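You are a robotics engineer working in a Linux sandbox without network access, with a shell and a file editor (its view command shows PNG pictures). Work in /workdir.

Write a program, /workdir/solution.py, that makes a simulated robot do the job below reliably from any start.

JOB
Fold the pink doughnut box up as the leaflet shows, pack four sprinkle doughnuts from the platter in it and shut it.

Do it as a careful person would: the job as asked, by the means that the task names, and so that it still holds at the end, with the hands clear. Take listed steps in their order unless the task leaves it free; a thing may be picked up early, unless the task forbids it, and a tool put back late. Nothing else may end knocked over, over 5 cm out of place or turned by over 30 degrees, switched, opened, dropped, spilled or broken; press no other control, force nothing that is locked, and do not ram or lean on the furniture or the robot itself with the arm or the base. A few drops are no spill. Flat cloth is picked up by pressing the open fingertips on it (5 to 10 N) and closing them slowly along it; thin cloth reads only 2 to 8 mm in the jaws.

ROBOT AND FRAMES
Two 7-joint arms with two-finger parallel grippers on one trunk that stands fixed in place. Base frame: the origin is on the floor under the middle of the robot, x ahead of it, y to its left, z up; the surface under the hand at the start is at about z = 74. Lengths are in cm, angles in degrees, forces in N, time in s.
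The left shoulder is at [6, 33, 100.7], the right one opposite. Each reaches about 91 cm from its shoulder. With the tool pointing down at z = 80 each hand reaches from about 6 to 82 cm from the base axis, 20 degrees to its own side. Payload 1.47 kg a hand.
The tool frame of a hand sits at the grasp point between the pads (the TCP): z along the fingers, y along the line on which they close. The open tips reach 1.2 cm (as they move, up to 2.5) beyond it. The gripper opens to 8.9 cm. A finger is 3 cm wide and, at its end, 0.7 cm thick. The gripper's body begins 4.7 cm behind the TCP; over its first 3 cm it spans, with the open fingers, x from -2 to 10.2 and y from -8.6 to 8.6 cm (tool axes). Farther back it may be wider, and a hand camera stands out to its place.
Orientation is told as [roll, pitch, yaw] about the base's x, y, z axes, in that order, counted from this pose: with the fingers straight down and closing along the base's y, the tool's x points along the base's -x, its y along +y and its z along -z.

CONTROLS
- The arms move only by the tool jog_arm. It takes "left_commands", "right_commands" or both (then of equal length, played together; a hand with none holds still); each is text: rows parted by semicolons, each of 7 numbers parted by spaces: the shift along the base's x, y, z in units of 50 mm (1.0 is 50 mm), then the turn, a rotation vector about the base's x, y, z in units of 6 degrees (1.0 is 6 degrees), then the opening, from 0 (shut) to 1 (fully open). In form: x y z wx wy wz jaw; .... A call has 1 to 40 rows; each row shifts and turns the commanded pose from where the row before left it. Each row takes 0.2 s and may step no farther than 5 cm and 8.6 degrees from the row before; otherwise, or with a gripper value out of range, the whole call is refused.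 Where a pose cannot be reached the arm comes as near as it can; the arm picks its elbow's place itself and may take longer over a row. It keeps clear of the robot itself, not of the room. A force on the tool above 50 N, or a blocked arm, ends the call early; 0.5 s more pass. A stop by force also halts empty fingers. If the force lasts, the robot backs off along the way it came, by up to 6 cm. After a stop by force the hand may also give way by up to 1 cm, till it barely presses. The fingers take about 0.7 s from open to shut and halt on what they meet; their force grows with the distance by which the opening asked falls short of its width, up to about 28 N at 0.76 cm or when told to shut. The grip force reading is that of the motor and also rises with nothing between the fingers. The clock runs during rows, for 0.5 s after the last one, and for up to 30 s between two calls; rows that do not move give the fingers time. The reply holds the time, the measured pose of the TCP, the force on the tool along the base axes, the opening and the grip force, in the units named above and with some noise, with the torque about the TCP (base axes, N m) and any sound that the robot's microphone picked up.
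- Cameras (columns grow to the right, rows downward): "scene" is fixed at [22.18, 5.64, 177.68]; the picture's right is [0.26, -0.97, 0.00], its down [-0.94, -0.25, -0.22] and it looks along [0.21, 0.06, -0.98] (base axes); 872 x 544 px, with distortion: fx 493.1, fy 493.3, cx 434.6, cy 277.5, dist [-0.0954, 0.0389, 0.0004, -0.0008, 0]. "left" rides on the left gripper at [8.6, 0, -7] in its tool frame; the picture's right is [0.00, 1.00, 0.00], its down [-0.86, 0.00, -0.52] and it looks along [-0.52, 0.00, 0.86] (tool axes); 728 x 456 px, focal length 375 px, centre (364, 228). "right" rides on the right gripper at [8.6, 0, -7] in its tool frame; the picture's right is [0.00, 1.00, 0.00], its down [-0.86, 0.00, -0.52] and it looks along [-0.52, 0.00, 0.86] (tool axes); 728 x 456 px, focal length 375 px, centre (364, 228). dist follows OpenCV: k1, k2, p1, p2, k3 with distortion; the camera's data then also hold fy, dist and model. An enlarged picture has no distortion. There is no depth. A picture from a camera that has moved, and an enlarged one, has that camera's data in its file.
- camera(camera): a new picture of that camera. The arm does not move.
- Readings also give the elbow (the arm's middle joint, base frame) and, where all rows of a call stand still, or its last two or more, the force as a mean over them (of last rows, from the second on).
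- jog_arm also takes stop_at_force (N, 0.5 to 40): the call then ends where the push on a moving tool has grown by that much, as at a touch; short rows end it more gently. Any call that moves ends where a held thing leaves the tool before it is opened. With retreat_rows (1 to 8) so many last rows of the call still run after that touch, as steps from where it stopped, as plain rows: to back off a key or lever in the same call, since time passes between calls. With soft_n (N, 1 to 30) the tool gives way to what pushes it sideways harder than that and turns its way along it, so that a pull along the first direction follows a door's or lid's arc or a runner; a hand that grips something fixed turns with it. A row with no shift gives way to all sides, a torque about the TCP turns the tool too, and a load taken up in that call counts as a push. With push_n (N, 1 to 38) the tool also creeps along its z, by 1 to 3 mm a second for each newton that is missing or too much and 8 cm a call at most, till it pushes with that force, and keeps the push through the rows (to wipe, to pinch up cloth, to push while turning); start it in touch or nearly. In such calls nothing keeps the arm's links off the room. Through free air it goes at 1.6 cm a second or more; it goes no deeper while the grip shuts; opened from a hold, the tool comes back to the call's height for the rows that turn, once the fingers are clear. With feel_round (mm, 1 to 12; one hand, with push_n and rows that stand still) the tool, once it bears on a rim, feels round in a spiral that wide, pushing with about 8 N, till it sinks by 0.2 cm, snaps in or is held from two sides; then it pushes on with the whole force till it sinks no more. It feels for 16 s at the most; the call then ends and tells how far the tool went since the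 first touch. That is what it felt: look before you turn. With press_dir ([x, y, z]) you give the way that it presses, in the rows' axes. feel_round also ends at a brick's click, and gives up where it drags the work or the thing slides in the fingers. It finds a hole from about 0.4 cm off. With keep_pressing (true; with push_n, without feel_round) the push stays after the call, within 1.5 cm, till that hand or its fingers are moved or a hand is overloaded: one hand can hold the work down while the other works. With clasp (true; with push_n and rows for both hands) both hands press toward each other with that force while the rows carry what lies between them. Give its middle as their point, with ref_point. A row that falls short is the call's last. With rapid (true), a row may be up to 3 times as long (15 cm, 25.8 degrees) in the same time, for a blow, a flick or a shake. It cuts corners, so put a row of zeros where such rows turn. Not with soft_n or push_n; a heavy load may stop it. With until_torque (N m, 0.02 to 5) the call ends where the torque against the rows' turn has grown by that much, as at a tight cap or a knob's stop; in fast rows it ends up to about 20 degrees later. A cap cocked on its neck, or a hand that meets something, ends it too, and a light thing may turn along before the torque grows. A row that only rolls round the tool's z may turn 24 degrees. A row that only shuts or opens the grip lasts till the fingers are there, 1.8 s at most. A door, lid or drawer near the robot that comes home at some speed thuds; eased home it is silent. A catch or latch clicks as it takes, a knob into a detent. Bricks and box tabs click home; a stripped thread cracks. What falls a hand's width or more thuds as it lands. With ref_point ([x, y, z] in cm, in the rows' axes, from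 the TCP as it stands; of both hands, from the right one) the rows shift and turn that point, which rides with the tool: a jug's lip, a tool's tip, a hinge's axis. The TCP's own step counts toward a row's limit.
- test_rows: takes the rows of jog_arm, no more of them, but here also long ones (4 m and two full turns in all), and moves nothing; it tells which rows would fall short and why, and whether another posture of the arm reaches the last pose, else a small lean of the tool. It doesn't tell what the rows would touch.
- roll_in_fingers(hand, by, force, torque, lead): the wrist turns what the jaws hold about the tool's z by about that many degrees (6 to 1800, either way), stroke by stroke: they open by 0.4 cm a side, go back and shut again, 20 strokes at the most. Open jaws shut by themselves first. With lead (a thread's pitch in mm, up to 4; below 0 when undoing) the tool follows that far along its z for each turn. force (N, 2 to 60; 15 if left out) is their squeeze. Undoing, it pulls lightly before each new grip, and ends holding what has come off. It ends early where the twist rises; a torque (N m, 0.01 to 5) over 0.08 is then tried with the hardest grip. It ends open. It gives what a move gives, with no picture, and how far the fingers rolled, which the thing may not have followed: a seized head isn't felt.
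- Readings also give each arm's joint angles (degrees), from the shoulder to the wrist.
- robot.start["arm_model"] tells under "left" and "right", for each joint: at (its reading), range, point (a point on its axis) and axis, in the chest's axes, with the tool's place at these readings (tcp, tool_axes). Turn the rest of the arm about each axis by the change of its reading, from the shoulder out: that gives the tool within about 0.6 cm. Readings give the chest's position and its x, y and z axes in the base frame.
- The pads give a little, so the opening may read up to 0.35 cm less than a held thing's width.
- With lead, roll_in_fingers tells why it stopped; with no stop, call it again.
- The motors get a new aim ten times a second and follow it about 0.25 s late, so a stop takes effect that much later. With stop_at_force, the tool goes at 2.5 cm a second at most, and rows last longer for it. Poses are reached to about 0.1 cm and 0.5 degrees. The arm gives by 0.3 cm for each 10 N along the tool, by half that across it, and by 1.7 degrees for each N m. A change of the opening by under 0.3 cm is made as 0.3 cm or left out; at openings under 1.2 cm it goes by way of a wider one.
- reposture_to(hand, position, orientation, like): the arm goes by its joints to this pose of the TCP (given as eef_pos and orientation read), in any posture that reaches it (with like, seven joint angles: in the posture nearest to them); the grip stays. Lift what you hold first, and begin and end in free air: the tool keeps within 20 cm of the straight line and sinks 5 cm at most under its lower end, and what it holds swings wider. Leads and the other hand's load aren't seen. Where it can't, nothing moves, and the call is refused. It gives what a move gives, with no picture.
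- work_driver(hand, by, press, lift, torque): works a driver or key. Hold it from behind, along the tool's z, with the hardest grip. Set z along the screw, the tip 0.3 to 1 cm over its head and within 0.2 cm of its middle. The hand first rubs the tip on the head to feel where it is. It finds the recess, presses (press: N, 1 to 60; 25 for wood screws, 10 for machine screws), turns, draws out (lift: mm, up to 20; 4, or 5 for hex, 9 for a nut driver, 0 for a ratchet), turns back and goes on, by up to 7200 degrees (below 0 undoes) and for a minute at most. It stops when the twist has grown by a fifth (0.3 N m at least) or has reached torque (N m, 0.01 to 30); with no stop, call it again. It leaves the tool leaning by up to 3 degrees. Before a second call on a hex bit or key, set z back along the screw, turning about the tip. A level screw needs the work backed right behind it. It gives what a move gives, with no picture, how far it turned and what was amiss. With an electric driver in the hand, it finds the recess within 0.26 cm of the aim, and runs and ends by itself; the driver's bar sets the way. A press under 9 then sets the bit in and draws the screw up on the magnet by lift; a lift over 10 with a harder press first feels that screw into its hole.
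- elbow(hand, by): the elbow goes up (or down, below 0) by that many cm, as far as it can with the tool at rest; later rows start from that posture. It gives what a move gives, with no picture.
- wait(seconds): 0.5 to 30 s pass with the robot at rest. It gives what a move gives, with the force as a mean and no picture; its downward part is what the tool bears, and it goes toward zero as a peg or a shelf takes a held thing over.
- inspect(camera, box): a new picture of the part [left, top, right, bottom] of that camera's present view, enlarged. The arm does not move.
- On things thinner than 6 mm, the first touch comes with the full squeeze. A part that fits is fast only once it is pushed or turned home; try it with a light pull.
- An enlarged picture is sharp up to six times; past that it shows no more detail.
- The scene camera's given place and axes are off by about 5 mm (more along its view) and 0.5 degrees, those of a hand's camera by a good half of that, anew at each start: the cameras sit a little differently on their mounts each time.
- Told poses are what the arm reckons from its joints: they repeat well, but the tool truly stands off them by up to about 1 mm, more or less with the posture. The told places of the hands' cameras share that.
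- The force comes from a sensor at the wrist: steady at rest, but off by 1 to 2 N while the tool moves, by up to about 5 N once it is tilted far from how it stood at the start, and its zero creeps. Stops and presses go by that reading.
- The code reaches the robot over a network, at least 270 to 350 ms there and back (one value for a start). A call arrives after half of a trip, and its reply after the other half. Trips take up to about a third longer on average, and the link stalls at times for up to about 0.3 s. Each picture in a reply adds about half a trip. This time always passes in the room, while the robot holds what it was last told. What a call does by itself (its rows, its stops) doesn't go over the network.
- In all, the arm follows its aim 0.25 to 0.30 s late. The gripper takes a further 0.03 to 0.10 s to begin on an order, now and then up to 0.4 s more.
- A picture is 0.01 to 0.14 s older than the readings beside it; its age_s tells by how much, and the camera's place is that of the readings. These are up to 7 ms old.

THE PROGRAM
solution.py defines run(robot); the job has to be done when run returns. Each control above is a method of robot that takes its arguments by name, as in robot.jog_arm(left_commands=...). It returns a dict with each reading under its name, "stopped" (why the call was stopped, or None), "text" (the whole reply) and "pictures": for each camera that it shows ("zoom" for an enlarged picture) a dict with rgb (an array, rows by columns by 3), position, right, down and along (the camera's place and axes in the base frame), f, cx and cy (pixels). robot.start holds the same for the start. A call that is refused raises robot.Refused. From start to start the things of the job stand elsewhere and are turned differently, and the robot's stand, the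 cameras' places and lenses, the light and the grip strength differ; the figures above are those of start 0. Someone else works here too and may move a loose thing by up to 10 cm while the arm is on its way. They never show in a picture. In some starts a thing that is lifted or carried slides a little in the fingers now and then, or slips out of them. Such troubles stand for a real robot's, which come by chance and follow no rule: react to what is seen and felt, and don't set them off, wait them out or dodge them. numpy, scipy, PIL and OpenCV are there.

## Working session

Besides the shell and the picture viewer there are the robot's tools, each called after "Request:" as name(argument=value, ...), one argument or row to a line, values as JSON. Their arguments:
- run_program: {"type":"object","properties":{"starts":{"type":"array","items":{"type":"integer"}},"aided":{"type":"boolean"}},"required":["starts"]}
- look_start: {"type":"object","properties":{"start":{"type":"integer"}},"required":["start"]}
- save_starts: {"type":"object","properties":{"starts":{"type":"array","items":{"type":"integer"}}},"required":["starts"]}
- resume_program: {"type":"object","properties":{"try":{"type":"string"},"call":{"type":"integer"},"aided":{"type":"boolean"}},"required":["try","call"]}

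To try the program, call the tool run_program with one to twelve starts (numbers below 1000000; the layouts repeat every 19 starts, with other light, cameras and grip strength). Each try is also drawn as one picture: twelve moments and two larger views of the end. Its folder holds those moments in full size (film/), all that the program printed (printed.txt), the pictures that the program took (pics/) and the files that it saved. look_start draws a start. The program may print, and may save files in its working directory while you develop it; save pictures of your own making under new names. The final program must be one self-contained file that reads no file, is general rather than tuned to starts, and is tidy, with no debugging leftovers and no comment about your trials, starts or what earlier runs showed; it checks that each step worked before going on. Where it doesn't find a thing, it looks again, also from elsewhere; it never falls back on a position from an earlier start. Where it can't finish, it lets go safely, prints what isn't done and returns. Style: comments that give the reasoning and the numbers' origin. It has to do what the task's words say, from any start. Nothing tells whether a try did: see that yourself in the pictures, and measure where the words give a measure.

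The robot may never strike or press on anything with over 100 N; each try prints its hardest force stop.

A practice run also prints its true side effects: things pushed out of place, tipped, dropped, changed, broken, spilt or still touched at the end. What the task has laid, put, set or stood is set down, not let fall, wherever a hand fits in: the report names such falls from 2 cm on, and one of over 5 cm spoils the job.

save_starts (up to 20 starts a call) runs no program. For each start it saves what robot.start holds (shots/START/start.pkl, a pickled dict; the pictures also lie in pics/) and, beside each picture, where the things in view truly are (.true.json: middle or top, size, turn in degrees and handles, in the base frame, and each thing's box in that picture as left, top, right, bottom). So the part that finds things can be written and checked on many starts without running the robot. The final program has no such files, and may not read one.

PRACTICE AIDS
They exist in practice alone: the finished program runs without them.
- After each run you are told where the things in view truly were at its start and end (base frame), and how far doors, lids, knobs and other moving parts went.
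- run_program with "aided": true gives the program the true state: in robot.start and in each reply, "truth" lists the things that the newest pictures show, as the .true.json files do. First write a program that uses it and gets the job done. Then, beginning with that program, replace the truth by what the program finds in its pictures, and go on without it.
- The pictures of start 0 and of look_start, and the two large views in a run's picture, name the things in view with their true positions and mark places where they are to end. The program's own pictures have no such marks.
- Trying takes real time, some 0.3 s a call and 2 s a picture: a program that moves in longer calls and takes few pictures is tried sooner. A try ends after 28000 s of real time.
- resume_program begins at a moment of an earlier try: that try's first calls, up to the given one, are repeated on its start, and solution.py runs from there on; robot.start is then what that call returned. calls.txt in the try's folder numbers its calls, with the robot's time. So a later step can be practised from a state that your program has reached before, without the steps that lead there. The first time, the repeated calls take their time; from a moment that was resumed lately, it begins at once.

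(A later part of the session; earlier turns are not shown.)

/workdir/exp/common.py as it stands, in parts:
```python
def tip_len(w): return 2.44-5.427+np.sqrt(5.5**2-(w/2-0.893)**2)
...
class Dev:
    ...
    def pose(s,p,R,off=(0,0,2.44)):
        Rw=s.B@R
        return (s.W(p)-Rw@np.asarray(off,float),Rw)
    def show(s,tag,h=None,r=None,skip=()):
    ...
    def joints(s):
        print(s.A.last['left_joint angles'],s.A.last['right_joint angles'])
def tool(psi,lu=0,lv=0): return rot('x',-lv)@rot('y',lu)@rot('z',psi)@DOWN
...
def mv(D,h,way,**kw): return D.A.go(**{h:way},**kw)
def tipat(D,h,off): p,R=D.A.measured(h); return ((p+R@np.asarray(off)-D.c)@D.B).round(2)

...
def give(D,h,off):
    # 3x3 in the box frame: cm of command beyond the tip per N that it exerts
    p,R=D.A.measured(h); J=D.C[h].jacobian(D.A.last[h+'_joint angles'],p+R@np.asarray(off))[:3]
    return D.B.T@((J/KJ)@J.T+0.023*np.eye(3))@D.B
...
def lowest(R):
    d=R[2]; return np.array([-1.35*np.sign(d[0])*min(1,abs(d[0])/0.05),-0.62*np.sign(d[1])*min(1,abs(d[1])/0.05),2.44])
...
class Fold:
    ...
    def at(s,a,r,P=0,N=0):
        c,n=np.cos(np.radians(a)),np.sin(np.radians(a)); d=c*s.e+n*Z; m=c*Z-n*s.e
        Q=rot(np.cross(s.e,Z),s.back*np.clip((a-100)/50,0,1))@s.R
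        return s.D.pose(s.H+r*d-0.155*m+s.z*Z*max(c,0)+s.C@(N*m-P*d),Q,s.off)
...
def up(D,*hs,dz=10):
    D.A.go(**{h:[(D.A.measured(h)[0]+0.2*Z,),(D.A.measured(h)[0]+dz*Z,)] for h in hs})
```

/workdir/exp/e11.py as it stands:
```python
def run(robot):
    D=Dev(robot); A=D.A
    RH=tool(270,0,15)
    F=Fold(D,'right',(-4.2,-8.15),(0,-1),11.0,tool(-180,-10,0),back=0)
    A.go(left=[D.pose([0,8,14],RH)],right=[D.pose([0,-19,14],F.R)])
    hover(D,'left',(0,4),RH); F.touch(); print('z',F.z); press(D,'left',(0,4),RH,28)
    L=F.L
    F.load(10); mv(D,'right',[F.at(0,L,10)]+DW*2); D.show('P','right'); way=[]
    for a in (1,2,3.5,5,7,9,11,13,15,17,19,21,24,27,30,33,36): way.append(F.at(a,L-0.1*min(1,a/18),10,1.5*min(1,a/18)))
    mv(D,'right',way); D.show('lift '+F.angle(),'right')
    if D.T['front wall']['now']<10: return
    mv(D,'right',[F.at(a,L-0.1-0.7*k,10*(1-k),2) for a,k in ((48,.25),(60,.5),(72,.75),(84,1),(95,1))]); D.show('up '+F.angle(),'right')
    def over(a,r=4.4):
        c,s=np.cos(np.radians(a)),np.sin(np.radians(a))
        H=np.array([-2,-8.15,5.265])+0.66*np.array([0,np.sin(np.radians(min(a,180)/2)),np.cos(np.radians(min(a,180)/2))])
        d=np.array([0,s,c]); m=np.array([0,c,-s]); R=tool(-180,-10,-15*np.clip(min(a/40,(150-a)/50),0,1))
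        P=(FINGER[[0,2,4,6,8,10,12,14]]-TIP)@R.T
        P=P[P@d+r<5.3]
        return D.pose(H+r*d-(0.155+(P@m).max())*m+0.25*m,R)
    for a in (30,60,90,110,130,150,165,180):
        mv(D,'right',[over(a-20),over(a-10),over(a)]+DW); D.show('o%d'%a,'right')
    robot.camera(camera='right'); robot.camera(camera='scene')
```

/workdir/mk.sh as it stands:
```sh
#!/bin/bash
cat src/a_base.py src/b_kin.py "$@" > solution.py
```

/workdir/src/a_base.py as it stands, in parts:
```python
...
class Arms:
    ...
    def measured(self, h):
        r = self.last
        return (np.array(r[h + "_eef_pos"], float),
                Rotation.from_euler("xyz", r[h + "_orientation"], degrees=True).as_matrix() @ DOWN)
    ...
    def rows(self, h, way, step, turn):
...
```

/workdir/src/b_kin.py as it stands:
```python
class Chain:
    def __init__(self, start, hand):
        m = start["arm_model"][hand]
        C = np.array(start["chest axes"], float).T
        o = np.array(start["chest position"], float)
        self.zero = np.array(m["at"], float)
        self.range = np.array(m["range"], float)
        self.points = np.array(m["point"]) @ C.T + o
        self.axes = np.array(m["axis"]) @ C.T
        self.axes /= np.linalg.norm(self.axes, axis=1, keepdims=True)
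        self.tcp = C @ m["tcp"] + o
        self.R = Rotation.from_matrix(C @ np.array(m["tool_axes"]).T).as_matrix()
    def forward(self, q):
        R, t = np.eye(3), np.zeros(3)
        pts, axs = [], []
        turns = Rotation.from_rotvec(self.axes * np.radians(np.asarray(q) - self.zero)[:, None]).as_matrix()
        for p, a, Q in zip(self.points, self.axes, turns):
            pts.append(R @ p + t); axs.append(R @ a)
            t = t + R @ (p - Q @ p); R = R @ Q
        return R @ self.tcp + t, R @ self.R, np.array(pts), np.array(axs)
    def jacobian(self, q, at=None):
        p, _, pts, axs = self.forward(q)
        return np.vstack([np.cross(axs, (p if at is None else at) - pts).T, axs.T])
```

Request:
resume_program(
  try="022_start3",
  call=64,
  aided=true,
)

```text
start 3: the program ran to its end; ended at 169 s after 8 calls; force stops 0; side effects: doughnut box is still touched; picture: runs/027_start3/film.png
truly, at the start (base frame, cm): pink doughnut box middle [44.5, 15.9, 74.1], turned 9.0 degrees; sprinkle doughnut middle [40.2, -16.9, 75.7], turned -81.0 degrees; pink doughnut box inside top [44.5, 16.1, 74.3], turned 9.0 degrees; sprinkle doughnut middle [50.7, -20.0, 75.7], turned -11.0 degrees; sprinkle doughnut middle [43.9, -23.6, 75.7], turned 59.0 degrees; sprinkle doughnut middle [47.1, -13.1, 75.7], turned -151.0 degrees; pink doughnut box front wall middle [46.2, 5.3, 74.1], turned to -0.0 degrees (shut 90.0, open 0.0); pink doughnut box wall top middle [46.7, 2.5, 74.1], turned to -0.0 degrees (shut 90.0, open 0.0); pink doughnut box left side middle [34.5, 14.3, 74.1], turned to -0.0 degrees (shut 90.0, open 0.0); pink doughnut box right side middle [54.6, 17.5, 74.1], turned to -0.0 degrees (shut 90.0, open 0.0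); pink doughnut box left front ear middle [36.1, 3.7, 74.1], turned to -0.0 degrees (shut 90.0, open 0.0); pink doughnut box right front ear middle [56.3, 6.9, 74.1], turned to -0.0 degrees (shut 90.0, open 0.0); pink doughnut box inner wall middle [47.1, -0.3, 74.1], turned to 0.0 degrees (shut 90.0, open 0.0); platter middle [45.5, -18.4, 74.9], turned -151.0 degrees; pink doughnut box back wall middle [42.9, 26.5, 74.1], turned to -0.0 degrees (shut 90.0, open 0.0); pink doughnut box left back ear middle [32.8, 24.9, 74.1], turned to 0.0 degrees (shut 90.0, open 0.0)
truly, at the end (base frame, cm): pink doughnut box middle [44.0, 15.7, 74.1], turned 9.0 degrees; sprinkle doughnut middle [40.2, -16.9, 75.7], turned -81.0 degrees; pink doughnut box inside top [43.9, 15.8, 74.3], turned 9.0 degrees; sprinkle doughnut middle [50.7, -20.0, 75.7], turned -11.0 degrees; sprinkle doughnut middle [43.9, -23.6, 75.7], turned 59.0 degrees; sprinkle doughnut middle [47.1, -13.1, 75.7], turned -151.0 degrees; pink doughnut box left back ear middle [37.6, 23.1, 77.0], turned to 79.2 degrees (shut 90.0, open 0.0); pink doughnut box right back ear middle [47.8, 24.8, 77.0], turned to 77.5 degrees (shut 90.0, open 0.0); pink doughnut box back wall middle [42.3, 26.3, 74.2], turned to 0.0 degrees (shut 90.0, open 0.0); pink doughnut box left side middle [36.2, 14.5, 76.7], turned to 84.3 degrees (shut 90.0, open 0.0); pink doughnut box right side middle [51.8, 16.9, 76.7], turned to 83.8 degrees (shut 90.0, open 0.0); pink doughnut box inner wall middle [46.5, -0.6, 74.3], turned to 0.0 degrees (shut 90.0, open 0.0); pink doughnut box wall top middle [46.1, 2.2, 74.3], turned to -0.1 degrees (shut 90.0, open 0.0); pink doughnut box left front ear middle [40.3, 6.6, 77.0], turned to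 78.3 degrees (shut 90.0, open 0.0); pink doughnut box front wall middle [45.6, 5.1, 74.2], turned to 1.1 degrees (shut 90.0, open 0.0); pink doughnut box right front ear middle [50.3, 8.1, 77.0], turned to 78.5 degrees (shut 90.0, open 0.0)
truly, parts that move: pink doughnut box front wall turns from 90 (shut) to 0 (open) degrees: -0 at the start, -0 to 1.1 on the way, 1.1 at the end; pink doughnut box wall top turns from 90 (shut) to 0 (open) degrees: -0 at the start, -0.1 to 0.3 on the way, -0.1 at the end; pink doughnut box left side turns from 90 (shut) to 0 (open) degrees: -0 at the start, -0 to 84.3 on the way, 84.3 at the end; pink doughnut box right side turns from 90 (shut) to 0 (open) degrees: -0 at the start, -0 to 83.8 on the way, 83.8 at the end; pink doughnut box left front ear turns from 90 (shut) to 0 (open) degrees: -0 at the start, -0 to 78.3 on the way, 78.3 at the end; pink doughnut box right front ear turns from 90 (shut) to 0 (open) degrees: -0 at the start, -0 to 78.5 on the way, 78.5 at the end; pink doughnut box inner wall turns from 90 (shut) to 0 (open) degrees: 0 at the start, 0 to 0 on the way, 0 at the end; pink doughnut box back wall turns from 90 (shut) to 0 (open) degrees: -0 at the start, -0 to -0 on the way, 0 at the end
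z 0.02748200659979716
press l tcp[-0.04  3.4   3.01] F[ 0.3 -0.9 26.5] w0.00 box[0.  0.  0.1] y9 t0 LBE79 RBE78 LS84 RS84 LFE78 RFE78 
load [-1.1 -5.6  1.5] [ -4.28 -19.07   0.04] edge 10.92
P r tcp[ -3.32 -19.61   2.67] F[-1.8 -9.5  2.1] w0.00 box[0.  0.  0.1] y9 t0  
lift 38.0 r10.33 r tcp[ -3.39 -16.94   9.04] F[ 0.3 -0.1 -0.1] w0.00 box[0.  0.1 0.1] y9 t0 FW1
```

```bash
cd /workdir
python - <<'EOF'
s=open('/workdir/exp/e11.py').read()
s=s.replace("mv(D,'right',[F.at(0,L,10)]+DW*2); D.show('P','right');","mv(D,'right',[F.at(0,L,8)]+[F.at(a,L,8,1) for a in (1,2,4,6)]+[F.at(6,L+0.8),F.at(0,L+0.8),F.at(0,L),F.at(0,L,10)]+DW*2); D.show('P','right');")
open('/workdir/exp/e11.py','w').write(s)
EOF
./mk.sh exp/common.py exp/e11.py
```

```text
(no output)
```

Request:
resume_program(
  try="022_start3",
  call=64,
  aided=true,
)

```text
start 3: the program ran to its end; ended at 188 s after 19 calls; force stops 0; side effects: doughnut box is still touched; doughnut box inner is still touched; picture: runs/028_start3/film.png
truly, at the start (base frame, cm): pink doughnut box middle [44.5, 15.9, 74.1], turned 9.0 degrees; sprinkle doughnut middle [40.2, -16.9, 75.7], turned -81.0 degrees; pink doughnut box inside top [44.5, 16.1, 74.3], turned 9.0 degrees; sprinkle doughnut middle [50.7, -20.0, 75.7], turned -11.0 degrees; sprinkle doughnut middle [43.9, -23.6, 75.7], turned 59.0 degrees; sprinkle doughnut middle [47.1, -13.1, 75.7], turned -151.0 degrees; pink doughnut box front wall middle [46.2, 5.3, 74.1], turned to -0.0 degrees (shut 90.0, open 0.0); pink doughnut box wall top middle [46.7, 2.5, 74.1], turned to -0.0 degrees (shut 90.0, open 0.0); pink doughnut box left side middle [34.5, 14.3, 74.1], turned to -0.0 degrees (shut 90.0, open 0.0); pink doughnut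 box right side middle [54.6, 17.5, 74.1], turned to -0.0 degrees (shut 90.0, open 0.0); pink doughnut box left front ear middle [36.1, 3.7, 74.1], turned to -0.0 degrees (shut 90.0, open 0.0); pink doughnut box right front ear middle [56.3, 6.9, 74.1], turned to -0.0 degrees (shut 90.0, open 0.0); pink doughnut box inner wall middle [47.1, -0.3, 74.1], turned to 0.0 degrees (shut 90.0, open 0.0); platter middle [45.5, -18.4, 74.9], turned -151.0 degrees; pink doughnut box back wall middle [42.9, 26.5, 74.1], turned to -0.0 degrees (shut 90.0, open 0.0); pink doughnut box left back ear middle [32.8, 24.9, 74.1], turned to 0.0 degrees (shut 90.0, open 0.0)
truly, at the end (base frame, cm): pink doughnut box middle [43.9, 15.7, 74.1], turned 9.0 degrees; sprinkle doughnut middle [40.2, -16.9, 75.7], turned -81.0 degrees; pink doughnut box inside top [43.9, 15.9, 74.3], turned 9.0 degrees; sprinkle doughnut middle [50.7, -20.0, 75.7], turned -11.0 degrees; sprinkle doughnut middle [43.9, -23.6, 75.7], turned 59.0 degrees; sprinkle doughnut middle [47.1, -13.1, 75.7], turned -151.0 degrees; pink doughnut box inner wall middle [45.1, 8.5, 77.1], turned to 116.7 degrees (shut 90.0, open 0.0); pink doughnut box front wall middle [45.2, 7.6, 76.7], turned to 90.1 degrees (shut 90.0, open 0.0); pink doughnut box wall top middle [45.1, 7.9, 79.4], turned to 57.0 degrees (shut 90.0, open 0.0); pink doughnut box left back ear middle [37.8, 23.2, 76.8], turned to 79.2 degrees (shut 90.0, open 0.0); pink doughnut box right back ear middle [47.6, 24.8, 76.8], turned to 77.5 degrees (shut 90.0, open 0.0); pink doughnut box back wall middle [42.3, 26.3, 74.1], turned to 0.0 degrees (shut 90.0, open 0.0); pink doughnut box left side middle [36.3, 14.5, 76.7], turned to 87.7 degrees (shut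 90.0, open 0.0); pink doughnut box right side middle [51.6, 16.9, 76.7], turned to 87.7 degrees (shut 90.0, open 0.0); pink doughnut box lid middle [40.8, 36.4, 74.2], turned to -0.0 degrees (shut 90.0, open 0.0); pink doughnut box left lid wing middle [31.7, 35.3, 74.2], turned to 0.1 degrees (shut 90.0, open 0.0)
truly, parts that move: pink doughnut box front wall turns from 90 (shut) to 0 (open) degrees: -0 at the start, -0 to 92.2 on the way, 90.1 at the end; pink doughnut box wall top turns from 90 (shut) to 0 (open) degrees: -0 at the start, -0 to 57 on the way, 57 at the end; pink doughnut box left side turns from 90 (shut) to 0 (open) degrees: -0 at the start, -0 to 87.7 on the way, 87.7 at the end; pink doughnut box right side turns from 90 (shut) to 0 (open) degrees: -0 at the start, -0 to 87.7 on the way, 87.7 at the end; pink doughnut box left front ear turns from 90 (shut) to 0 (open) degrees: -0 at the start, -0 to 104.6 on the way, 89.7 at the end; pink doughnut box right front ear turns from 90 (shut) to 0 (open) degrees: -0 at the start, -0 to 103.6 on the way, 89.6 at the end; pink doughnut box inner wall turns from 90 (shut) to 0 (open) degrees: 0 at the start, 0 to 116.7 on the way, 116.7 at the end; pink doughnut box back wall turns from 90 (shut) to 0 (open) degrees: -0 at the start, -0 to -0 on the way, 0 at the end
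z 0.028528710534445167
press l tcp[-0.01  3.36  2.99] F[ 0.3 -0.8 26.6] w0.00 box[0.  0.  0.1] y9 t0 LBE79 RBE78 LS84 RS84 LFE78 RFE78 
load [-0.1 -4.9 -0.1] [ -4.28 -19.07   0.03] edge 10.92
P r tcp[ -3.3  -19.6    2.68] F[ -1.  -10.2   0.7] w0.00 box[0.  0.1 0.1] y9 t0 IW1 WT1 
lift 37.0 r10.52 r tcp[ -3.33 -17.17   9.01] F[ 0.9 -3.4  1. ] w0.00 box[-0.1  0.1  0.1] y9 t0 IW12 WT14 FW24 
up 95.5 r10.23 r tcp[-3.31 -7.85 13.  ] F[-0.1 -0.9 -0.1] w0.00 box[-0.1  0.1  0.1] y9 t0 IW7 WT8 LS82 RS81 LFE89 FW88 RFE89 
o30 r tcp[-2.38 -6.69 12.3 ] F[ 0.3 -2.5  0.3] w0.00 box[-0.1  0.1  0.1] y9 t0 IW12 WT15 LFE98 FW92 RFE98 
o60 r tcp[-2.4  -4.68 10.52] F[ 1.  -1.1  1.8] w0.00 box[-0.1  0.1  0.1] y9 t0 IW13 WT44 LFE105 FW92 RFE104 
o90 r tcp[-2.4  -3.98  8.35] F[-0.3 -3.1  5.6] w0.00 box[-0.1  0.1  0.1] y9 t0 IW46 LFE100 FW92 RS82 RFE101 
o110 r tcp[-2.29 -3.83  7.37] F[-0.4 -2.8 10.9] w0.00 box[-0.1  0.1  0.1] y9 t0 IW78 WT28 LFE97 RFE97 
o130 r tcp[-2.44 -3.97  5.85] F[0.3 1.1 7.7] w0.00 box[-0.1  0.1  0.1] y9 t0 IW91 WT36 LFE92 FW90 LS84 RS84 RFE92 
o150 r tcp[-2.43 -4.27  5.15] F[-3.2  0.5 13.5] w0.00 box[-0.1  0.1  0.1] y9 t0 IW101 WT40 LFE89 FW88 LS85 RFE89 RS85 
o165 r tcp[-2.44 -4.68  4.53] F[ 0.5  6.5 10.8] w0.00 box[-0.1  0.1  0.1] y9 t0 IW107 WT46 LS86 RS86 
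o180 r tcp[-2.45 -5.37  3.96] F[1.5 8.4 7.5] w0.00 box[-0.1  0.1  0.1] y9 t0 IW113 WT56 FW90 LS87 RS87
```

```bash
cd /workdir; ls runs/028_start3/pics | tail; cat runs/028_start3/calls.txt | tail -14 | tr '\n' ';'; python -c "
from PIL import Image
im=Image.open('runs/028_start3/film.png'); print(im.size)"
```

```text
111_right.json
111_right.png
112_scene.json
112_scene.png
70 162.9 s jog_arm;71 166.0 s jog_arm;72 170.4 s jog_arm;73 172.3 s jog_arm;74 174.0 s jog_arm;75 175.7 s jog_arm;76 177.5 s jog_arm;77 179.3 s jog_arm;78 181.0 s jog_arm;79 182.8 s jog_arm;80 184.5 s jog_arm;81 186.2 s jog_arm;82 186.6 s camera;83 187.3 s camera;(1280, 1000)
```

View /workdir/runs/028_start3/film.png

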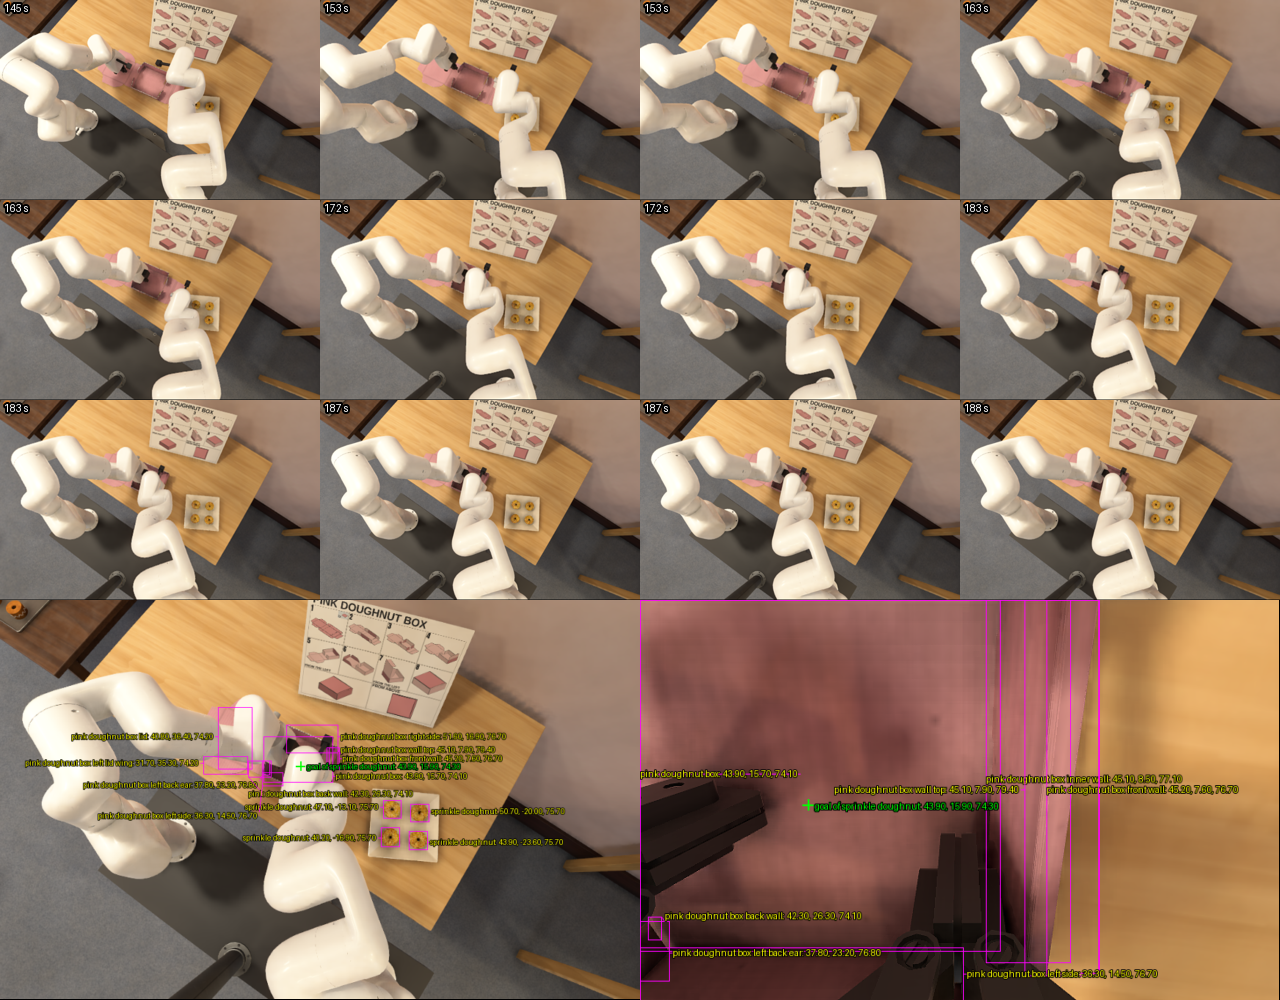

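```bash
cd /workdir
cat > exp/e13.py <<'EOF'
def run(robot):
    D=Dev(robot); A=D.A
    p,R=A.measured('right'); v=D.B[:,1]
    D.show('start','right')
    for dv,dz in ((-.5,-.4),(-.8,-.4),(-1.0,-.7),(-1.0,-1.0),(-1.0,-1.3)):
        mv(D,'right',[(p+dv*v+dz*Z,R)]+DW*2); D.show('%.1f %.1f'%(dv,dz),'right')
    for dv in (0.5,1.5):
        mv(D,'right',[(p+dv*v-.5*Z,R)]+DW*2); D.show('back','right')
    mv(D,'right',[(p+3*v+3*Z,R),(p+3*v+10*Z,R)]+DW*2); D.show('off','right')
    robot.camera(camera='right')
EOF
./mk.sh exp/common.py exp/e13.py
```

```text
(no output)
```

Request:
resume_program(
  try="028_start3",
  call=81,
  aided=true,
)

```text
start 3: the program ran to its end; ended at 199 s after 9 calls; force stops 0; side effects: doughnut box is still touched; picture: runs/029_start3/film.png
truly, at the start (base frame, cm): pink doughnut box middle [44.5, 15.9, 74.1], turned 9.0 degrees; sprinkle doughnut middle [40.2, -16.9, 75.7], turned -81.0 degrees; pink doughnut box inside top [44.5, 16.1, 74.3], turned 9.0 degrees; sprinkle doughnut middle [50.7, -20.0, 75.7], turned -11.0 degrees; sprinkle doughnut middle [43.9, -23.6, 75.7], turned 59.0 degrees; sprinkle doughnut middle [47.1, -13.1, 75.7], turned -151.0 degrees; pink doughnut box front wall middle [46.2, 5.3, 74.1], turned to -0.0 degrees (shut 90.0, open 0.0); pink doughnut box wall top middle [46.7, 2.5, 74.1], turned to -0.0 degrees (shut 90.0, open 0.0); pink doughnut box left side middle [34.5, 14.3, 74.1], turned to -0.0 degrees (shut 90.0, open 0.0); pink doughnut box right side middle [54.6, 17.5, 74.1], turned to -0.0 degrees (shut 90.0, open 0.0); pink doughnut box left front ear middle [36.1, 3.7, 74.1], turned to -0.0 degrees (shut 90.0, open 0.0); pink doughnut box right front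 ear middle [56.3, 6.9, 74.1], turned to -0.0 degrees (shut 90.0, open 0.0); pink doughnut box inner wall middle [47.1, -0.3, 74.1], turned to 0.0 degrees (shut 90.0, open 0.0); platter middle [45.5, -18.4, 74.9], turned -151.0 degrees; pink doughnut box back wall middle [42.9, 26.5, 74.1], turned to -0.0 degrees (shut 90.0, open 0.0); pink doughnut box left back ear middle [32.8, 24.9, 74.1], turned to 0.0 degrees (shut 90.0, open 0.0)
truly, at the end (base frame, cm): pink doughnut box middle [44.0, 15.7, 74.1], turned 9.0 degrees; sprinkle doughnut middle [40.2, -16.9, 75.7], turned -81.0 degrees; pink doughnut box inside top [44.0, 15.8, 74.3], turned 9.0 degrees; sprinkle doughnut middle [50.7, -20.0, 75.7], turned -11.0 degrees; sprinkle doughnut middle [43.9, -23.6, 75.7], turned 59.0 degrees; sprinkle doughnut middle [47.1, -13.1, 75.7], turned -151.0 degrees; pink doughnut box left back ear middle [37.8, 23.2, 76.8], turned to 79.2 degrees (shut 90.0, open 0.0); pink doughnut box right back ear middle [47.6, 24.8, 76.8], turned to 77.4 degrees (shut 90.0, open 0.0); pink doughnut box back wall middle [42.3, 26.3, 74.2], turned to 0.0 degrees (shut 90.0, open 0.0); pink doughnut box left side middle [36.4, 14.5, 76.7], turned to 88.3 degrees (shut 90.0, open 0.0); pink doughnut box right side middle [51.6, 16.9, 76.7], turned to 88.2 degrees (shut 90.0, open 0.0); pink doughnut box inner wall middle [45.4, 6.8, 79.8], turned to 66.9 degrees (shut 90.0, open 0.0); pink doughnut box left front ear middle [40.5, 7.0, 76.8], turned to 85.9 degrees (shut 90.0, open 0.0); pink doughnut box wall top middle [45.8, 4.5, 78.5], turned to 38.5 degrees (shut 90.0, open 0.0); pink doughnut box right front ear middle [50.0, 8.5, 76.8], turned to 85.9 degrees (shut 90.0, open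 0.0); pink doughnut box front wall middle [45.5, 6.0, 76.2], turned to 51.4 degrees (shut 90.0, open 0.0)
truly, parts that move: pink doughnut box front wall turns from 90 (shut) to 0 (open) degrees: -0 at the start, -0 to 92.2 on the way, 51.4 at the end; pink doughnut box wall top turns from 90 (shut) to 0 (open) degrees: -0 at the start, -0 to 71.4 on the way, 38.5 at the end; pink doughnut box left side turns from 90 (shut) to 0 (open) degrees: -0 at the start, -0 to 88.3 on the way, 88.3 at the end; pink doughnut box right side turns from 90 (shut) to 0 (open) degrees: -0 at the start, -0 to 88.3 on the way, 88.2 at the end; pink doughnut box left front ear turns from 90 (shut) to 0 (open) degrees: -0 at the start, -0 to 104.6 on the way, 85.9 at the end; pink doughnut box right front ear turns from 90 (shut) to 0 (open) degrees: -0 at the start, -0 to 103.6 on the way, 85.9 at the end; pink doughnut box inner wall turns from 90 (shut) to 0 (open) degrees: 0 at the start, 0 to 116.4 on the way, 66.9 at the end; pink doughnut box back wall turns from 90 (shut) to 0 (open) degrees: -0 at the start, -0 to -0 on the way, 0 at the end
start r tcp[-2.37 -5.5   3.95] F[1.5 8.4 7.5] w0.00 box[0.  0.  0.1] y9 t0 IW113 LFE90 WT56 FW90 LBE79 RBE78 RFE90 LS87 RS87 
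-0.5 -0.4 r tcp[-2.41 -5.75  3.77] F[-0.7 11.7 11.7] w0.00 box[0.  0.  0.1] y9 t0 IW116 WT57 LS88 RS88 
-0.8 -0.4 r tcp[-2.41 -5.76  3.77] F[ 0.8 15.2 10.4] w0.00 box[0.  0.  0.1] y9 t0  
-1.0 -0.7 r tcp[-2.42 -5.87  3.77] F[-0.8 15.7 15.4] w0.00 box[-0.  -0.1  0.1] y9 t0 IW115 WT60 
-1.0 -1.0 r tcp[-2.42 -5.87  3.72] F[-1.9 14.6 20. ] w0.00 box[-0.  -0.1  0.1] y9 t0 IW110 WT65 
-1.0 -1.3 r tcp[-2.39 -5.87  3.64] F[-3.5 13.4 23.9] w0.00 box[-0.  -0.1  0.1] y9 t0 IW104 WT70 LS88 RS88 
back r tcp[-2.41 -5.56  3.27] F[-0.8  3.5  8.8] w0.00 box[-0.  -0.1  0.1] y9 t0 IW99 FW89 WT71 
back r tcp[-2.42 -4.91  2.93] F[-0.9 -1.2  5.5] w0.00 box[-0.  -0.1  0.1] y9 t0 FW89 WT64 
off r tcp[-2.37 -3.45 13.27] F[-0.1  0.2 -0.2] w0.00 box[ 0.1 -0.   0.1] y9 t0 IW67 LFE86 WT38 RFE86 FW52
```

```bash
cd /workdir; cat > exp/e14.py <<'EOF'
def run(robot):
    D=Dev(robot); A=D.A
    R=tool(-180)
    def st(vo,w,z): return D.pose([0,vo+w/2,z],R,(0,0,tip_len(w)))+(w/8.88,)
    mv(D,'right',[st(-12.3,4.5,9)]+DW*3); D.show('over','right')
    for a in ((-12.3,4.5,3.3),(-10,4.5,3.3),(-8.3,4.5,3.3),(-8.3,4.0,2.2),(-8.3,3.0,1.5),(-8.3,2.0,1.3),(-8.3,1.2,1.3),(-8.2,0.7,1.3),(-8.2,0.7,0.9),(-8.2,0.7,0.5)):
        mv(D,'right',[st(*a)]+DW*2,step=1.0); D.show('%s g%.0f'%(a,A.last['right_finger_force']),'right')
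    mv(D,'right',[st(-8.8,2.4,0.8)]+DW*3); D.show('open','right')
    mv(D,'right',[st(-8.8,2.4,9)]); D.show('up','right')
    robot.camera(camera='right')
EOF
./mk.sh exp/common.py exp/e14.py; tail -2 runs/029_start3/calls.txt
```

```text
89 198.7 s jog_arm
90 199.0 s camera
```

Request:
resume_program(
  try="029_start3",
  call=89,
  aided=true,
)

```text
start 3: the program ran to its end; ended at 222 s after 14 calls; force stops 0; side effects: doughnut box is still touched; picture: runs/030_start3/film.png
truly, at the start (base frame, cm): pink doughnut box middle [44.5, 15.9, 74.1], turned 9.0 degrees; sprinkle doughnut middle [40.2, -16.9, 75.7], turned -81.0 degrees; pink doughnut box inside top [44.5, 16.1, 74.3], turned 9.0 degrees; sprinkle doughnut middle [50.7, -20.0, 75.7], turned -11.0 degrees; sprinkle doughnut middle [43.9, -23.6, 75.7], turned 59.0 degrees; sprinkle doughnut middle [47.1, -13.1, 75.7], turned -151.0 degrees; pink doughnut box front wall middle [46.2, 5.3, 74.1], turned to -0.0 degrees (shut 90.0, open 0.0); pink doughnut box wall top middle [46.7, 2.5, 74.1], turned to -0.0 degrees (shut 90.0, open 0.0); pink doughnut box left side middle [34.5, 14.3, 74.1], turned to -0.0 degrees (shut 90.0, open 0.0); pink doughnut box right side middle [54.6, 17.5, 74.1], turned to -0.0 degrees (shut 90.0, open 0.0); pink doughnut box left front ear middle [36.1, 3.7, 74.1], turned to -0.0 degrees (shut 90.0, open 0.0); pink doughnut box right front ear middle [56.3, 6.9, 74.1], turned to -0.0 degrees (shut 90.0, open 0.0); pink doughnut box inner wall middle [47.1, -0.3, 74.1], turned to 0.0 degrees (shut 90.0, open 0.0); platter middle [45.5, -18.4, 74.9], turned -151.0 degrees; pink doughnut box back wall middle [42.9, 26.5, 74.1], turned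 to -0.0 degrees (shut 90.0, open 0.0); pink doughnut box left back ear middle [32.8, 24.9, 74.1], turned to 0.0 degrees (shut 90.0, open 0.0)
truly, at the end (base frame, cm): pink doughnut box middle [44.1, 15.2, 74.1], turned 9.0 degrees; sprinkle doughnut middle [40.2, -16.9, 75.7], turned -81.0 degrees; pink doughnut box inside top [44.1, 15.4, 74.3], turned 9.0 degrees; sprinkle doughnut middle [50.7, -20.0, 75.7], turned -11.0 degrees; sprinkle doughnut middle [43.9, -23.6, 75.7], turned 59.0 degrees; sprinkle doughnut middle [47.1, -13.1, 75.7], turned -151.0 degrees; pink doughnut box inner wall middle [45.5, 6.4, 79.7], turned to 70.3 degrees (shut 90.0, open 0.0); pink doughnut box left back ear middle [38.0, 22.8, 76.7], turned to 79.0 degrees (shut 90.0, open 0.0); pink doughnut box right back ear middle [47.7, 24.4, 76.8], turned to 77.2 degrees (shut 90.0, open 0.0); pink doughnut box back wall middle [42.5, 25.8, 74.1], turned to 0.0 degrees (shut 90.0, open 0.0); pink doughnut box wall top middle [45.9, 4.1, 78.5], turned to 38.5 degrees (shut 90.0, open 0.0); pink doughnut box left side middle [36.6, 14.1, 76.7], turned to 90.0 degrees (shut 90.0, open 0.0); pink doughnut box right side middle [51.7, 16.5, 76.7], turned to 88.9 degrees (shut 90.0, open 0.0); pink doughnut box front wall middle [45.7, 5.6, 76.2], turned to 51.5 degrees (shut 90.0, open 0.0); pink doughnut box left front ear middle [40.7, 6.7, 76.7], turned to 87.3 degrees (shut 90.0, open 0.0); pink doughnut box right front ear middle [50.1, 8.1, 76.8], turned to 86.5 degrees (shut 90.0, open 0.0)
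truly, parts that move: pink doughnut box front wall turns from 90 (shut) to 0 (open) degrees: -0 at the start, -0 to 90.5 on the way, 51.5 at the end; pink doughnut box wall top turns from 90 (shut) to 0 (open) degrees: -0 at the start, -0 to 71.4 on the way, 38.5 at the end; pink doughnut box left side turns from 90 (shut) to 0 (open) degrees: -0 at the start, -0 to 90.4 on the way, 90 at the end; pink doughnut box right side turns from 90 (shut) to 0 (open) degrees: -0 at the start, -0 to 90.4 on the way, 88.9 at the end; pink doughnut box left front ear turns from 90 (shut) to 0 (open) degrees: -0 at the start, -0 to 90 on the way, 87.3 at the end; pink doughnut box right front ear turns from 90 (shut) to 0 (open) degrees: -0 at the start, -0 to 90 on the way, 86.5 at the end; pink doughnut box inner wall turns from 90 (shut) to 0 (open) degrees: 0 at the start, 0 to 119.2 on the way, 70.3 at the end; pink doughnut box back wall turns from 90 (shut) to 0 (open) degrees: -0 at the start, -0 to -0 on the way, 0 at the end
over r tcp[  0.05 -10.03  11.37] F[ 0.3  0.2 -0.1] w4.45 box[0.  0.  0.1] y9 t0 IW67 LBE79 WT38 RBE77 LS88 RS88 FW51 RFE86 LFE86 
(-12.3, 4.5, 3.3) g2 r tcp[ 0.23 -9.98  6.06] F[ 0.9 -0.2  5.9] w4.72 box[0.  0.  0.1] y9 t0 IW80 WT44 FW45 RFE87 LFE87 LS90 RS90 
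(-10, 4.5, 3.3) g2 r tcp[ 0.24 -7.79  5.93] F[ 1.1 -2.2  5.2] w4.68 box[0.  0.  0.1] y9 t0 WT42 FW74 RFE89 LFE89 
(-8.3, 4.5, 3.3) g1 r tcp[ 0.05 -6.2   5.67] F[ 0.  -1.7  1.6] w3.60 box[-0.1  0.3  0.1] y9 t0 WT48 IW85 FW90 RFE90 LFE90 stopped in row 3 (right hand): the held thing left the tool; the commanded pose is now the measured one
(-8.3, 4.0, 2.2) g0 r tcp[ 0.05 -6.28  4.59] F[ 0.4 -0.3  0.6] w3.83 box[-0.1  0.3  0.1] y9 t0 IW90 WT51 FW87 RS90 
(-8.3, 3.0, 1.5) g1 r tcp[ 0.05 -6.67  4.  ] F[0.2 1.  1.1] w3.00 box[-0.   0.4  0.1] y9 t0 IW99 FW88 WT55 
(-8.3, 2.0, 1.3) g0 r tcp[-0.02 -7.27  3.76] F[-0.4  1.4  0.2] w2.04 box[-0.1  0.2  0.1] y9 t0 IW109 FW89 WT58 
(-8.3, 1.2, 1.3) g1 r tcp[-0.01 -7.59  3.71] F[-0.1  1.1 -0.1] w1.08 box[0.  0.2 0.1] y9 t0 IW118 FW90 WT60 
(-8.2, 0.7, 1.3) g8 r tcp[-0.03 -7.78  3.69] F[0.  2.1 0. ] w0.92 box[0.  0.1 0.1] y9 t0 IW119 WT60 
(-8.2, 0.7, 0.9) g8 r tcp[-0.02 -7.78  3.69] F[-3.9 -0.7  7.6] w0.92 box[0.  0.1 0.1] y9 t0  
(-8.2, 0.7, 0.5) g9 r tcp[ 0.09 -7.79  3.55] F[-5.  -1.8 10.6] w0.92 box[0.  0.1 0.1] y9 t0 IW119 WT61 
open r tcp[ 0.02 -7.55  3.23] F[ 0.2  1.8 -0.8] w2.41 box[ 0.1 -0.3  0.1] y9 t0 IW106 FW89 WT57 
up r tcp[ 0.   -7.6  11.46] F[ 0.1 -0.2  0. ] w2.37 box[ 0.  -0.4  0.1] y9 t0 IW70 WT38 RS89 FW52 LFE87 RFE86
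```

```bash
cd /workdir
cat > exp/e15.py <<'EOF'
def run(robot):
    D=Dev(robot); A=D.A
    D.show('start','right')
    RP=tool(90,-35,20); off=lowest(RP)
    up(D,'left',dz=9)
    mv(D,'left',[D.pose([-8,0,11],RP,off),D.pose([-6.3,-7.85,8],RP,off),D.pose([-6.3,-7.85,6.3],RP,off)]); D.show('over','left')
    C=give(D,'left',off)
    for f in (5,10,15,20,26,32,38):
        mv(D,'left',[D.pose(np.array([-6.3,-7.85,5.55])+C@[0,0,-f],RP,off)]+DW*2,step=0.5); D.show('f%d %s'%(f,tipat(D,'left',off)),'left')
        if 'click' in A.last['text']: break
    mv(D,'left',[D.pose([-6.3,-7.85,8],RP,off),D.pose([-8,0,11],RP,off)]); D.show('off','right')
    R=tool(-180)
    def st(vo,w,z): return D.pose([0,vo+w/2,z],R,(0,0,tip_len(w)))+(w/8.88,)
    mv(D,'right',[st(-9,2.4,1.3)]+DW*3); D.show('open','right')
    mv(D,'right',[st(-9,2.4,9)]); D.show('up','right')
    robot.camera(camera='right')
EOF
./mk.sh exp/common.py exp/e15.py; tail -14 runs/030_start3/calls.txt | tr '\n' ';'
```

```text
90 200.6 s jog_arm;91 203.7 s jog_arm;92 205.6 s jog_arm;93 207.3 s jog_arm;94 209.0 s jog_arm;95 210.6 s jog_arm;96 212.1 s jog_arm;97 213.6 s jog_arm;98 215.1 s jog_arm;99 216.6 s jog_arm;100 218.2 s jog_arm;101 219.9 s jog_arm;102 221.5 s jog_arm;103 221.9 s camera;
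```

Request:
resume_program(
  try="030_start3",
  call=97,
  aided=true,
)

```text
start 3: the program ran to its end; ended at 236 s after 13 calls; force stops 0; side effects: doughnut box front is still touched; doughnut box inner is still touched; picture: runs/031_start3/film.png
truly, at the start (base frame, cm): pink doughnut box middle [44.5, 15.9, 74.1], turned 9.0 degrees; sprinkle doughnut middle [40.2, -16.9, 75.7], turned -81.0 degrees; pink doughnut box inside top [44.5, 16.1, 74.3], turned 9.0 degrees; sprinkle doughnut middle [50.7, -20.0, 75.7], turned -11.0 degrees; sprinkle doughnut middle [43.9, -23.6, 75.7], turned 59.0 degrees; sprinkle doughnut middle [47.1, -13.1, 75.7], turned -151.0 degrees; pink doughnut box front wall middle [46.2, 5.3, 74.1], turned to -0.0 degrees (shut 90.0, open 0.0); pink doughnut box wall top middle [46.7, 2.5, 74.1], turned to -0.0 degrees (shut 90.0, open 0.0); pink doughnut box left side middle [34.5, 14.3, 74.1], turned to -0.0 degrees (shut 90.0, open 0.0); pink doughnut box right side middle [54.6, 17.5, 74.1], turned to -0.0 degrees (shut 90.0, open 0.0); pink doughnut box left front ear middle [36.1, 3.7, 74.1], turned to -0.0 degrees (shut 90.0, open 0.0); pink doughnut box right front ear middle [56.3, 6.9, 74.1], turned to -0.0 degrees (shut 90.0, open 0.0); pink doughnut box inner wall middle [47.1, -0.3, 74.1], turned to 0.0 degrees (shut 90.0, open 0.0); platter middle [45.5, -18.4, 74.9], turned -151.0 degrees; pink doughnut box back wall middle [42.9, 26.5, 74.1], turned to -0.0 degrees (shut 90.0, open 0.0); pink doughnut box left back ear middle [32.8, 24.9, 74.1], turned to 0.0 degrees (shut 90.0, open 0.0)
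truly, at the end (base frame, cm): pink doughnut box middle [44.2, 14.7, 80.1], turned 9.0 degrees; sprinkle doughnut middle [40.2, -16.9, 75.7], turned -81.0 degrees; pink doughnut box inside top [44.2, 14.9, 80.2], turned 9.0 degrees; sprinkle doughnut middle [50.7, -20.0, 75.7], turned -11.0 degrees; sprinkle doughnut middle [43.9, -23.6, 75.7], turned 59.0 degrees; sprinkle doughnut middle [47.1, -13.1, 75.7], turned -151.0 degrees; pink doughnut box inner wall middle [45.2, 8.9, 84.6], turned to 102.3 degrees (shut 90.0, open 0.0); pink doughnut box wall top middle [45.3, 8.0, 87.0], turned to 54.8 degrees (shut 90.0, open 0.0); pink doughnut box front wall middle [45.4, 7.3, 84.3], turned to 88.1 degrees (shut 90.0, open 0.0); pink doughnut box right front ear middle [50.0, 8.4, 84.2], turned to 89.5 degrees (shut 90.0, open 0.0); pink doughnut box left side middle [36.6, 14.0, 82.6], turned to 90.2 degrees (shut 90.0, open 0.0); pink doughnut box right side middle [51.7, 16.4, 82.6], turned to 89.8 degrees (shut 90.0, open 0.0); pink doughnut box left back ear middle [38.1, 22.5, 80.8], turned to 79.0 degrees (shut 90.0, open 0.0); pink doughnut box back wall middle [42.6, 25.1, 77.9], turned to 1.2 degrees (shut 90.0, open 0.0); pink doughnut box right back ear middle [47.7, 24.2, 80.8], turned to 77.2 degrees (shut 90.0, open 0.0); pink doughnut box lid middle [41.0, 35.0, 76.1], turned to 1.3 degrees (shut 90.0, open 0.0)
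truly, parts that move: pink doughnut box front wall turns from 90 (shut) to 0 (open) degrees: -0 at the start, -0 to 90.3 on the way, 88.1 at the end; pink doughnut box wall top turns from 90 (shut) to 0 (open) degrees: -0 at the start, -0 to 59.7 on the way, 54.8 at the end; pink doughnut box left side turns from 90 (shut) to 0 (open) degrees: -0 at the start, -0 to 90.4 on the way, 90.2 at the end; pink doughnut box right side turns from 90 (shut) to 0 (open) degrees: -0 at the start, -0 to 90.4 on the way, 89.8 at the end; pink doughnut box left front ear turns from 90 (shut) to 0 (open) degrees: -0 at the start, -0 to -0 on the way, -0 at the end; pink doughnut box right front ear turns from 90 (shut) to 0 (open) degrees: -0 at the start, -0 to 89.5 on the way, 89.5 at the end; pink doughnut box inner wall turns from 90 (shut) to 0 (open) degrees: 0 at the start, 0 to 117.9 on the way, 102.3 at the end; pink doughnut box back wall turns from 90 (shut) to 0 (open) degrees: -0 at the start, -0 to 1.2 on the way, 1.2 at the end
start r tcp[-0.04 -7.77  3.71] F[-0.1  1.1 -0.1] w1.08 box[0.  0.  0.1] y9 t0 IW118 FW90 WT60 LBE79 RBE77 RS90 LS90 
over l tcp[-6.66  0.42 13.15] F[-0.8 -0.1  1.4] w0.00 box[-0.  -0.1  0.2] y9 t0  left hand out of reach, approached as far as the arm can: row 18 (row 18: the arm would meet the other arm; short by 0.4 cm and 7.0 degrees)
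f5 [-6.97  0.19  9.31] l tcp[-6.81  0.6  12.13] F[-0.9 -0.2  1.2] w0.00 box[-0.  -0.1  0.2] y9 t0  
f10 [-7.08  0.24  9.  ] l tcp[-6.92  0.65 11.82] F[-0.8  0.   1.2] w0.00 box[-0.  -0.1  0.2] y9 t0  
f15 [-7.26  0.35  8.7 ] l tcp[-7.11  0.76 11.52] F[-0.7 -0.3  1.1] w0.00 box[-0.  -0.1  0.2] y9 t0  
f20 [-7.43  0.52  8.38] l tcp[-7.27  0.93 11.2 ] F[-1.  -0.   1.3] w0.00 box[-0.  -0.1  0.2] y9 t0  
f26 [-7.59  0.66  8.02] l tcp[-7.43  1.08 10.84] F[-0.9 -0.6  1.1] w0.00 box[-0.  -0.1  0.2] y9 t0  
f32 [-7.74  0.8   7.67] l tcp[-7.58  1.21 10.49] F[-1.  -0.1  1.4] w0.00 box[-0.  -0.1  0.2] y9 t0  
f38 [-7.93  0.92  7.25] l tcp[-7.77  1.33 10.07] F[-0.7 -0.1  1.3] w0.00 box[-0.  -0.1  0.2] y9 t0  
off r tcp[-0.02 -7.79  3.71] F[ 0.3 -0.4 -0.2] w1.08 box[-0.  -0.1  0.2] y9 t0  
open r tcp[ 0.01 -7.9   3.83] F[-0.2  0.   0.1] w2.44 box[-0.  -0.7  0.2] y9 t0 IW104 FW88 WT56 
up r tcp[ 1.000e-02 -7.900e+00  1.155e+01] F[-0.1 -0.1 -0.8] w2.44 box[ 0.  -1.2  6.1] y9 t12 IW102 WT55 BW1 LID1
```

```bash
cd /workdir
cat > exp/e15.py <<'EOF'
def run(robot):
    D=Dev(robot); A=D.A
    R=tool(0,-15,0); U=-3.5
    def st(vo,w,z): return D.pose([U,vo+w/2,z+0.35],R,(0,0,tip_len(w)))+(w/8.88,)
    mv(D,'right',[st(-12.3,4.5,12),st(-12.3,4.5,9)]+DW*3); D.show('over','right')
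    way=[st(*a) for a in ((-12.3,4.5,3.3),(-10,4.5,3.3),(-8.5,4.5,3.3),(-8.4,4.0,2.2),(-8.4,3.0,1.5),(-8.4,2.0,1.2),(-8.4,1.15,1.2))]+DW*2
    for i in range(3):
        if not mv(D,'right',way,step=1.0): break
        D.show('stop','right'); way=way[3:]
    D.show('pinch','right'); D.joints()
    RP=tool(180,15,35); off=lowest(RP)
    up(D,'left',dz=9)
    mv(D,'left',[D.pose([5,0,11],RP,off),D.pose([4.5,-7.7,8],RP,off),D.pose([4.5,-7.7,6.3],RP,off)]); D.show('over','left')
    C=give(D,'left',off)
    for f in (5,10,15,20,26,32,38):
        mv(D,'left',[D.pose(np.array([4.5,-7.7,5.55])+C@[0,0,-f],RP,off)]+DW*2,step=0.5); D.show('f%d %s'%(f,tipat(D,'left',off)),'left')
        if 'click' in A.last['text']: break
    mv(D,'left',[D.pose([4.5,-7.7,8],RP,off),D.pose([5,0,11],RP,off)]); D.show('off','right')
    mv(D,'right',[st(-11,5.5,1.2)]+DW*3); D.show('open','right')
    mv(D,'right',[st(-11,5.5,9)]); D.show('up','right')
    robot.camera(camera='right')
EOF
./mk.sh exp/common.py exp/e15.py
```

```text
(no output)
```

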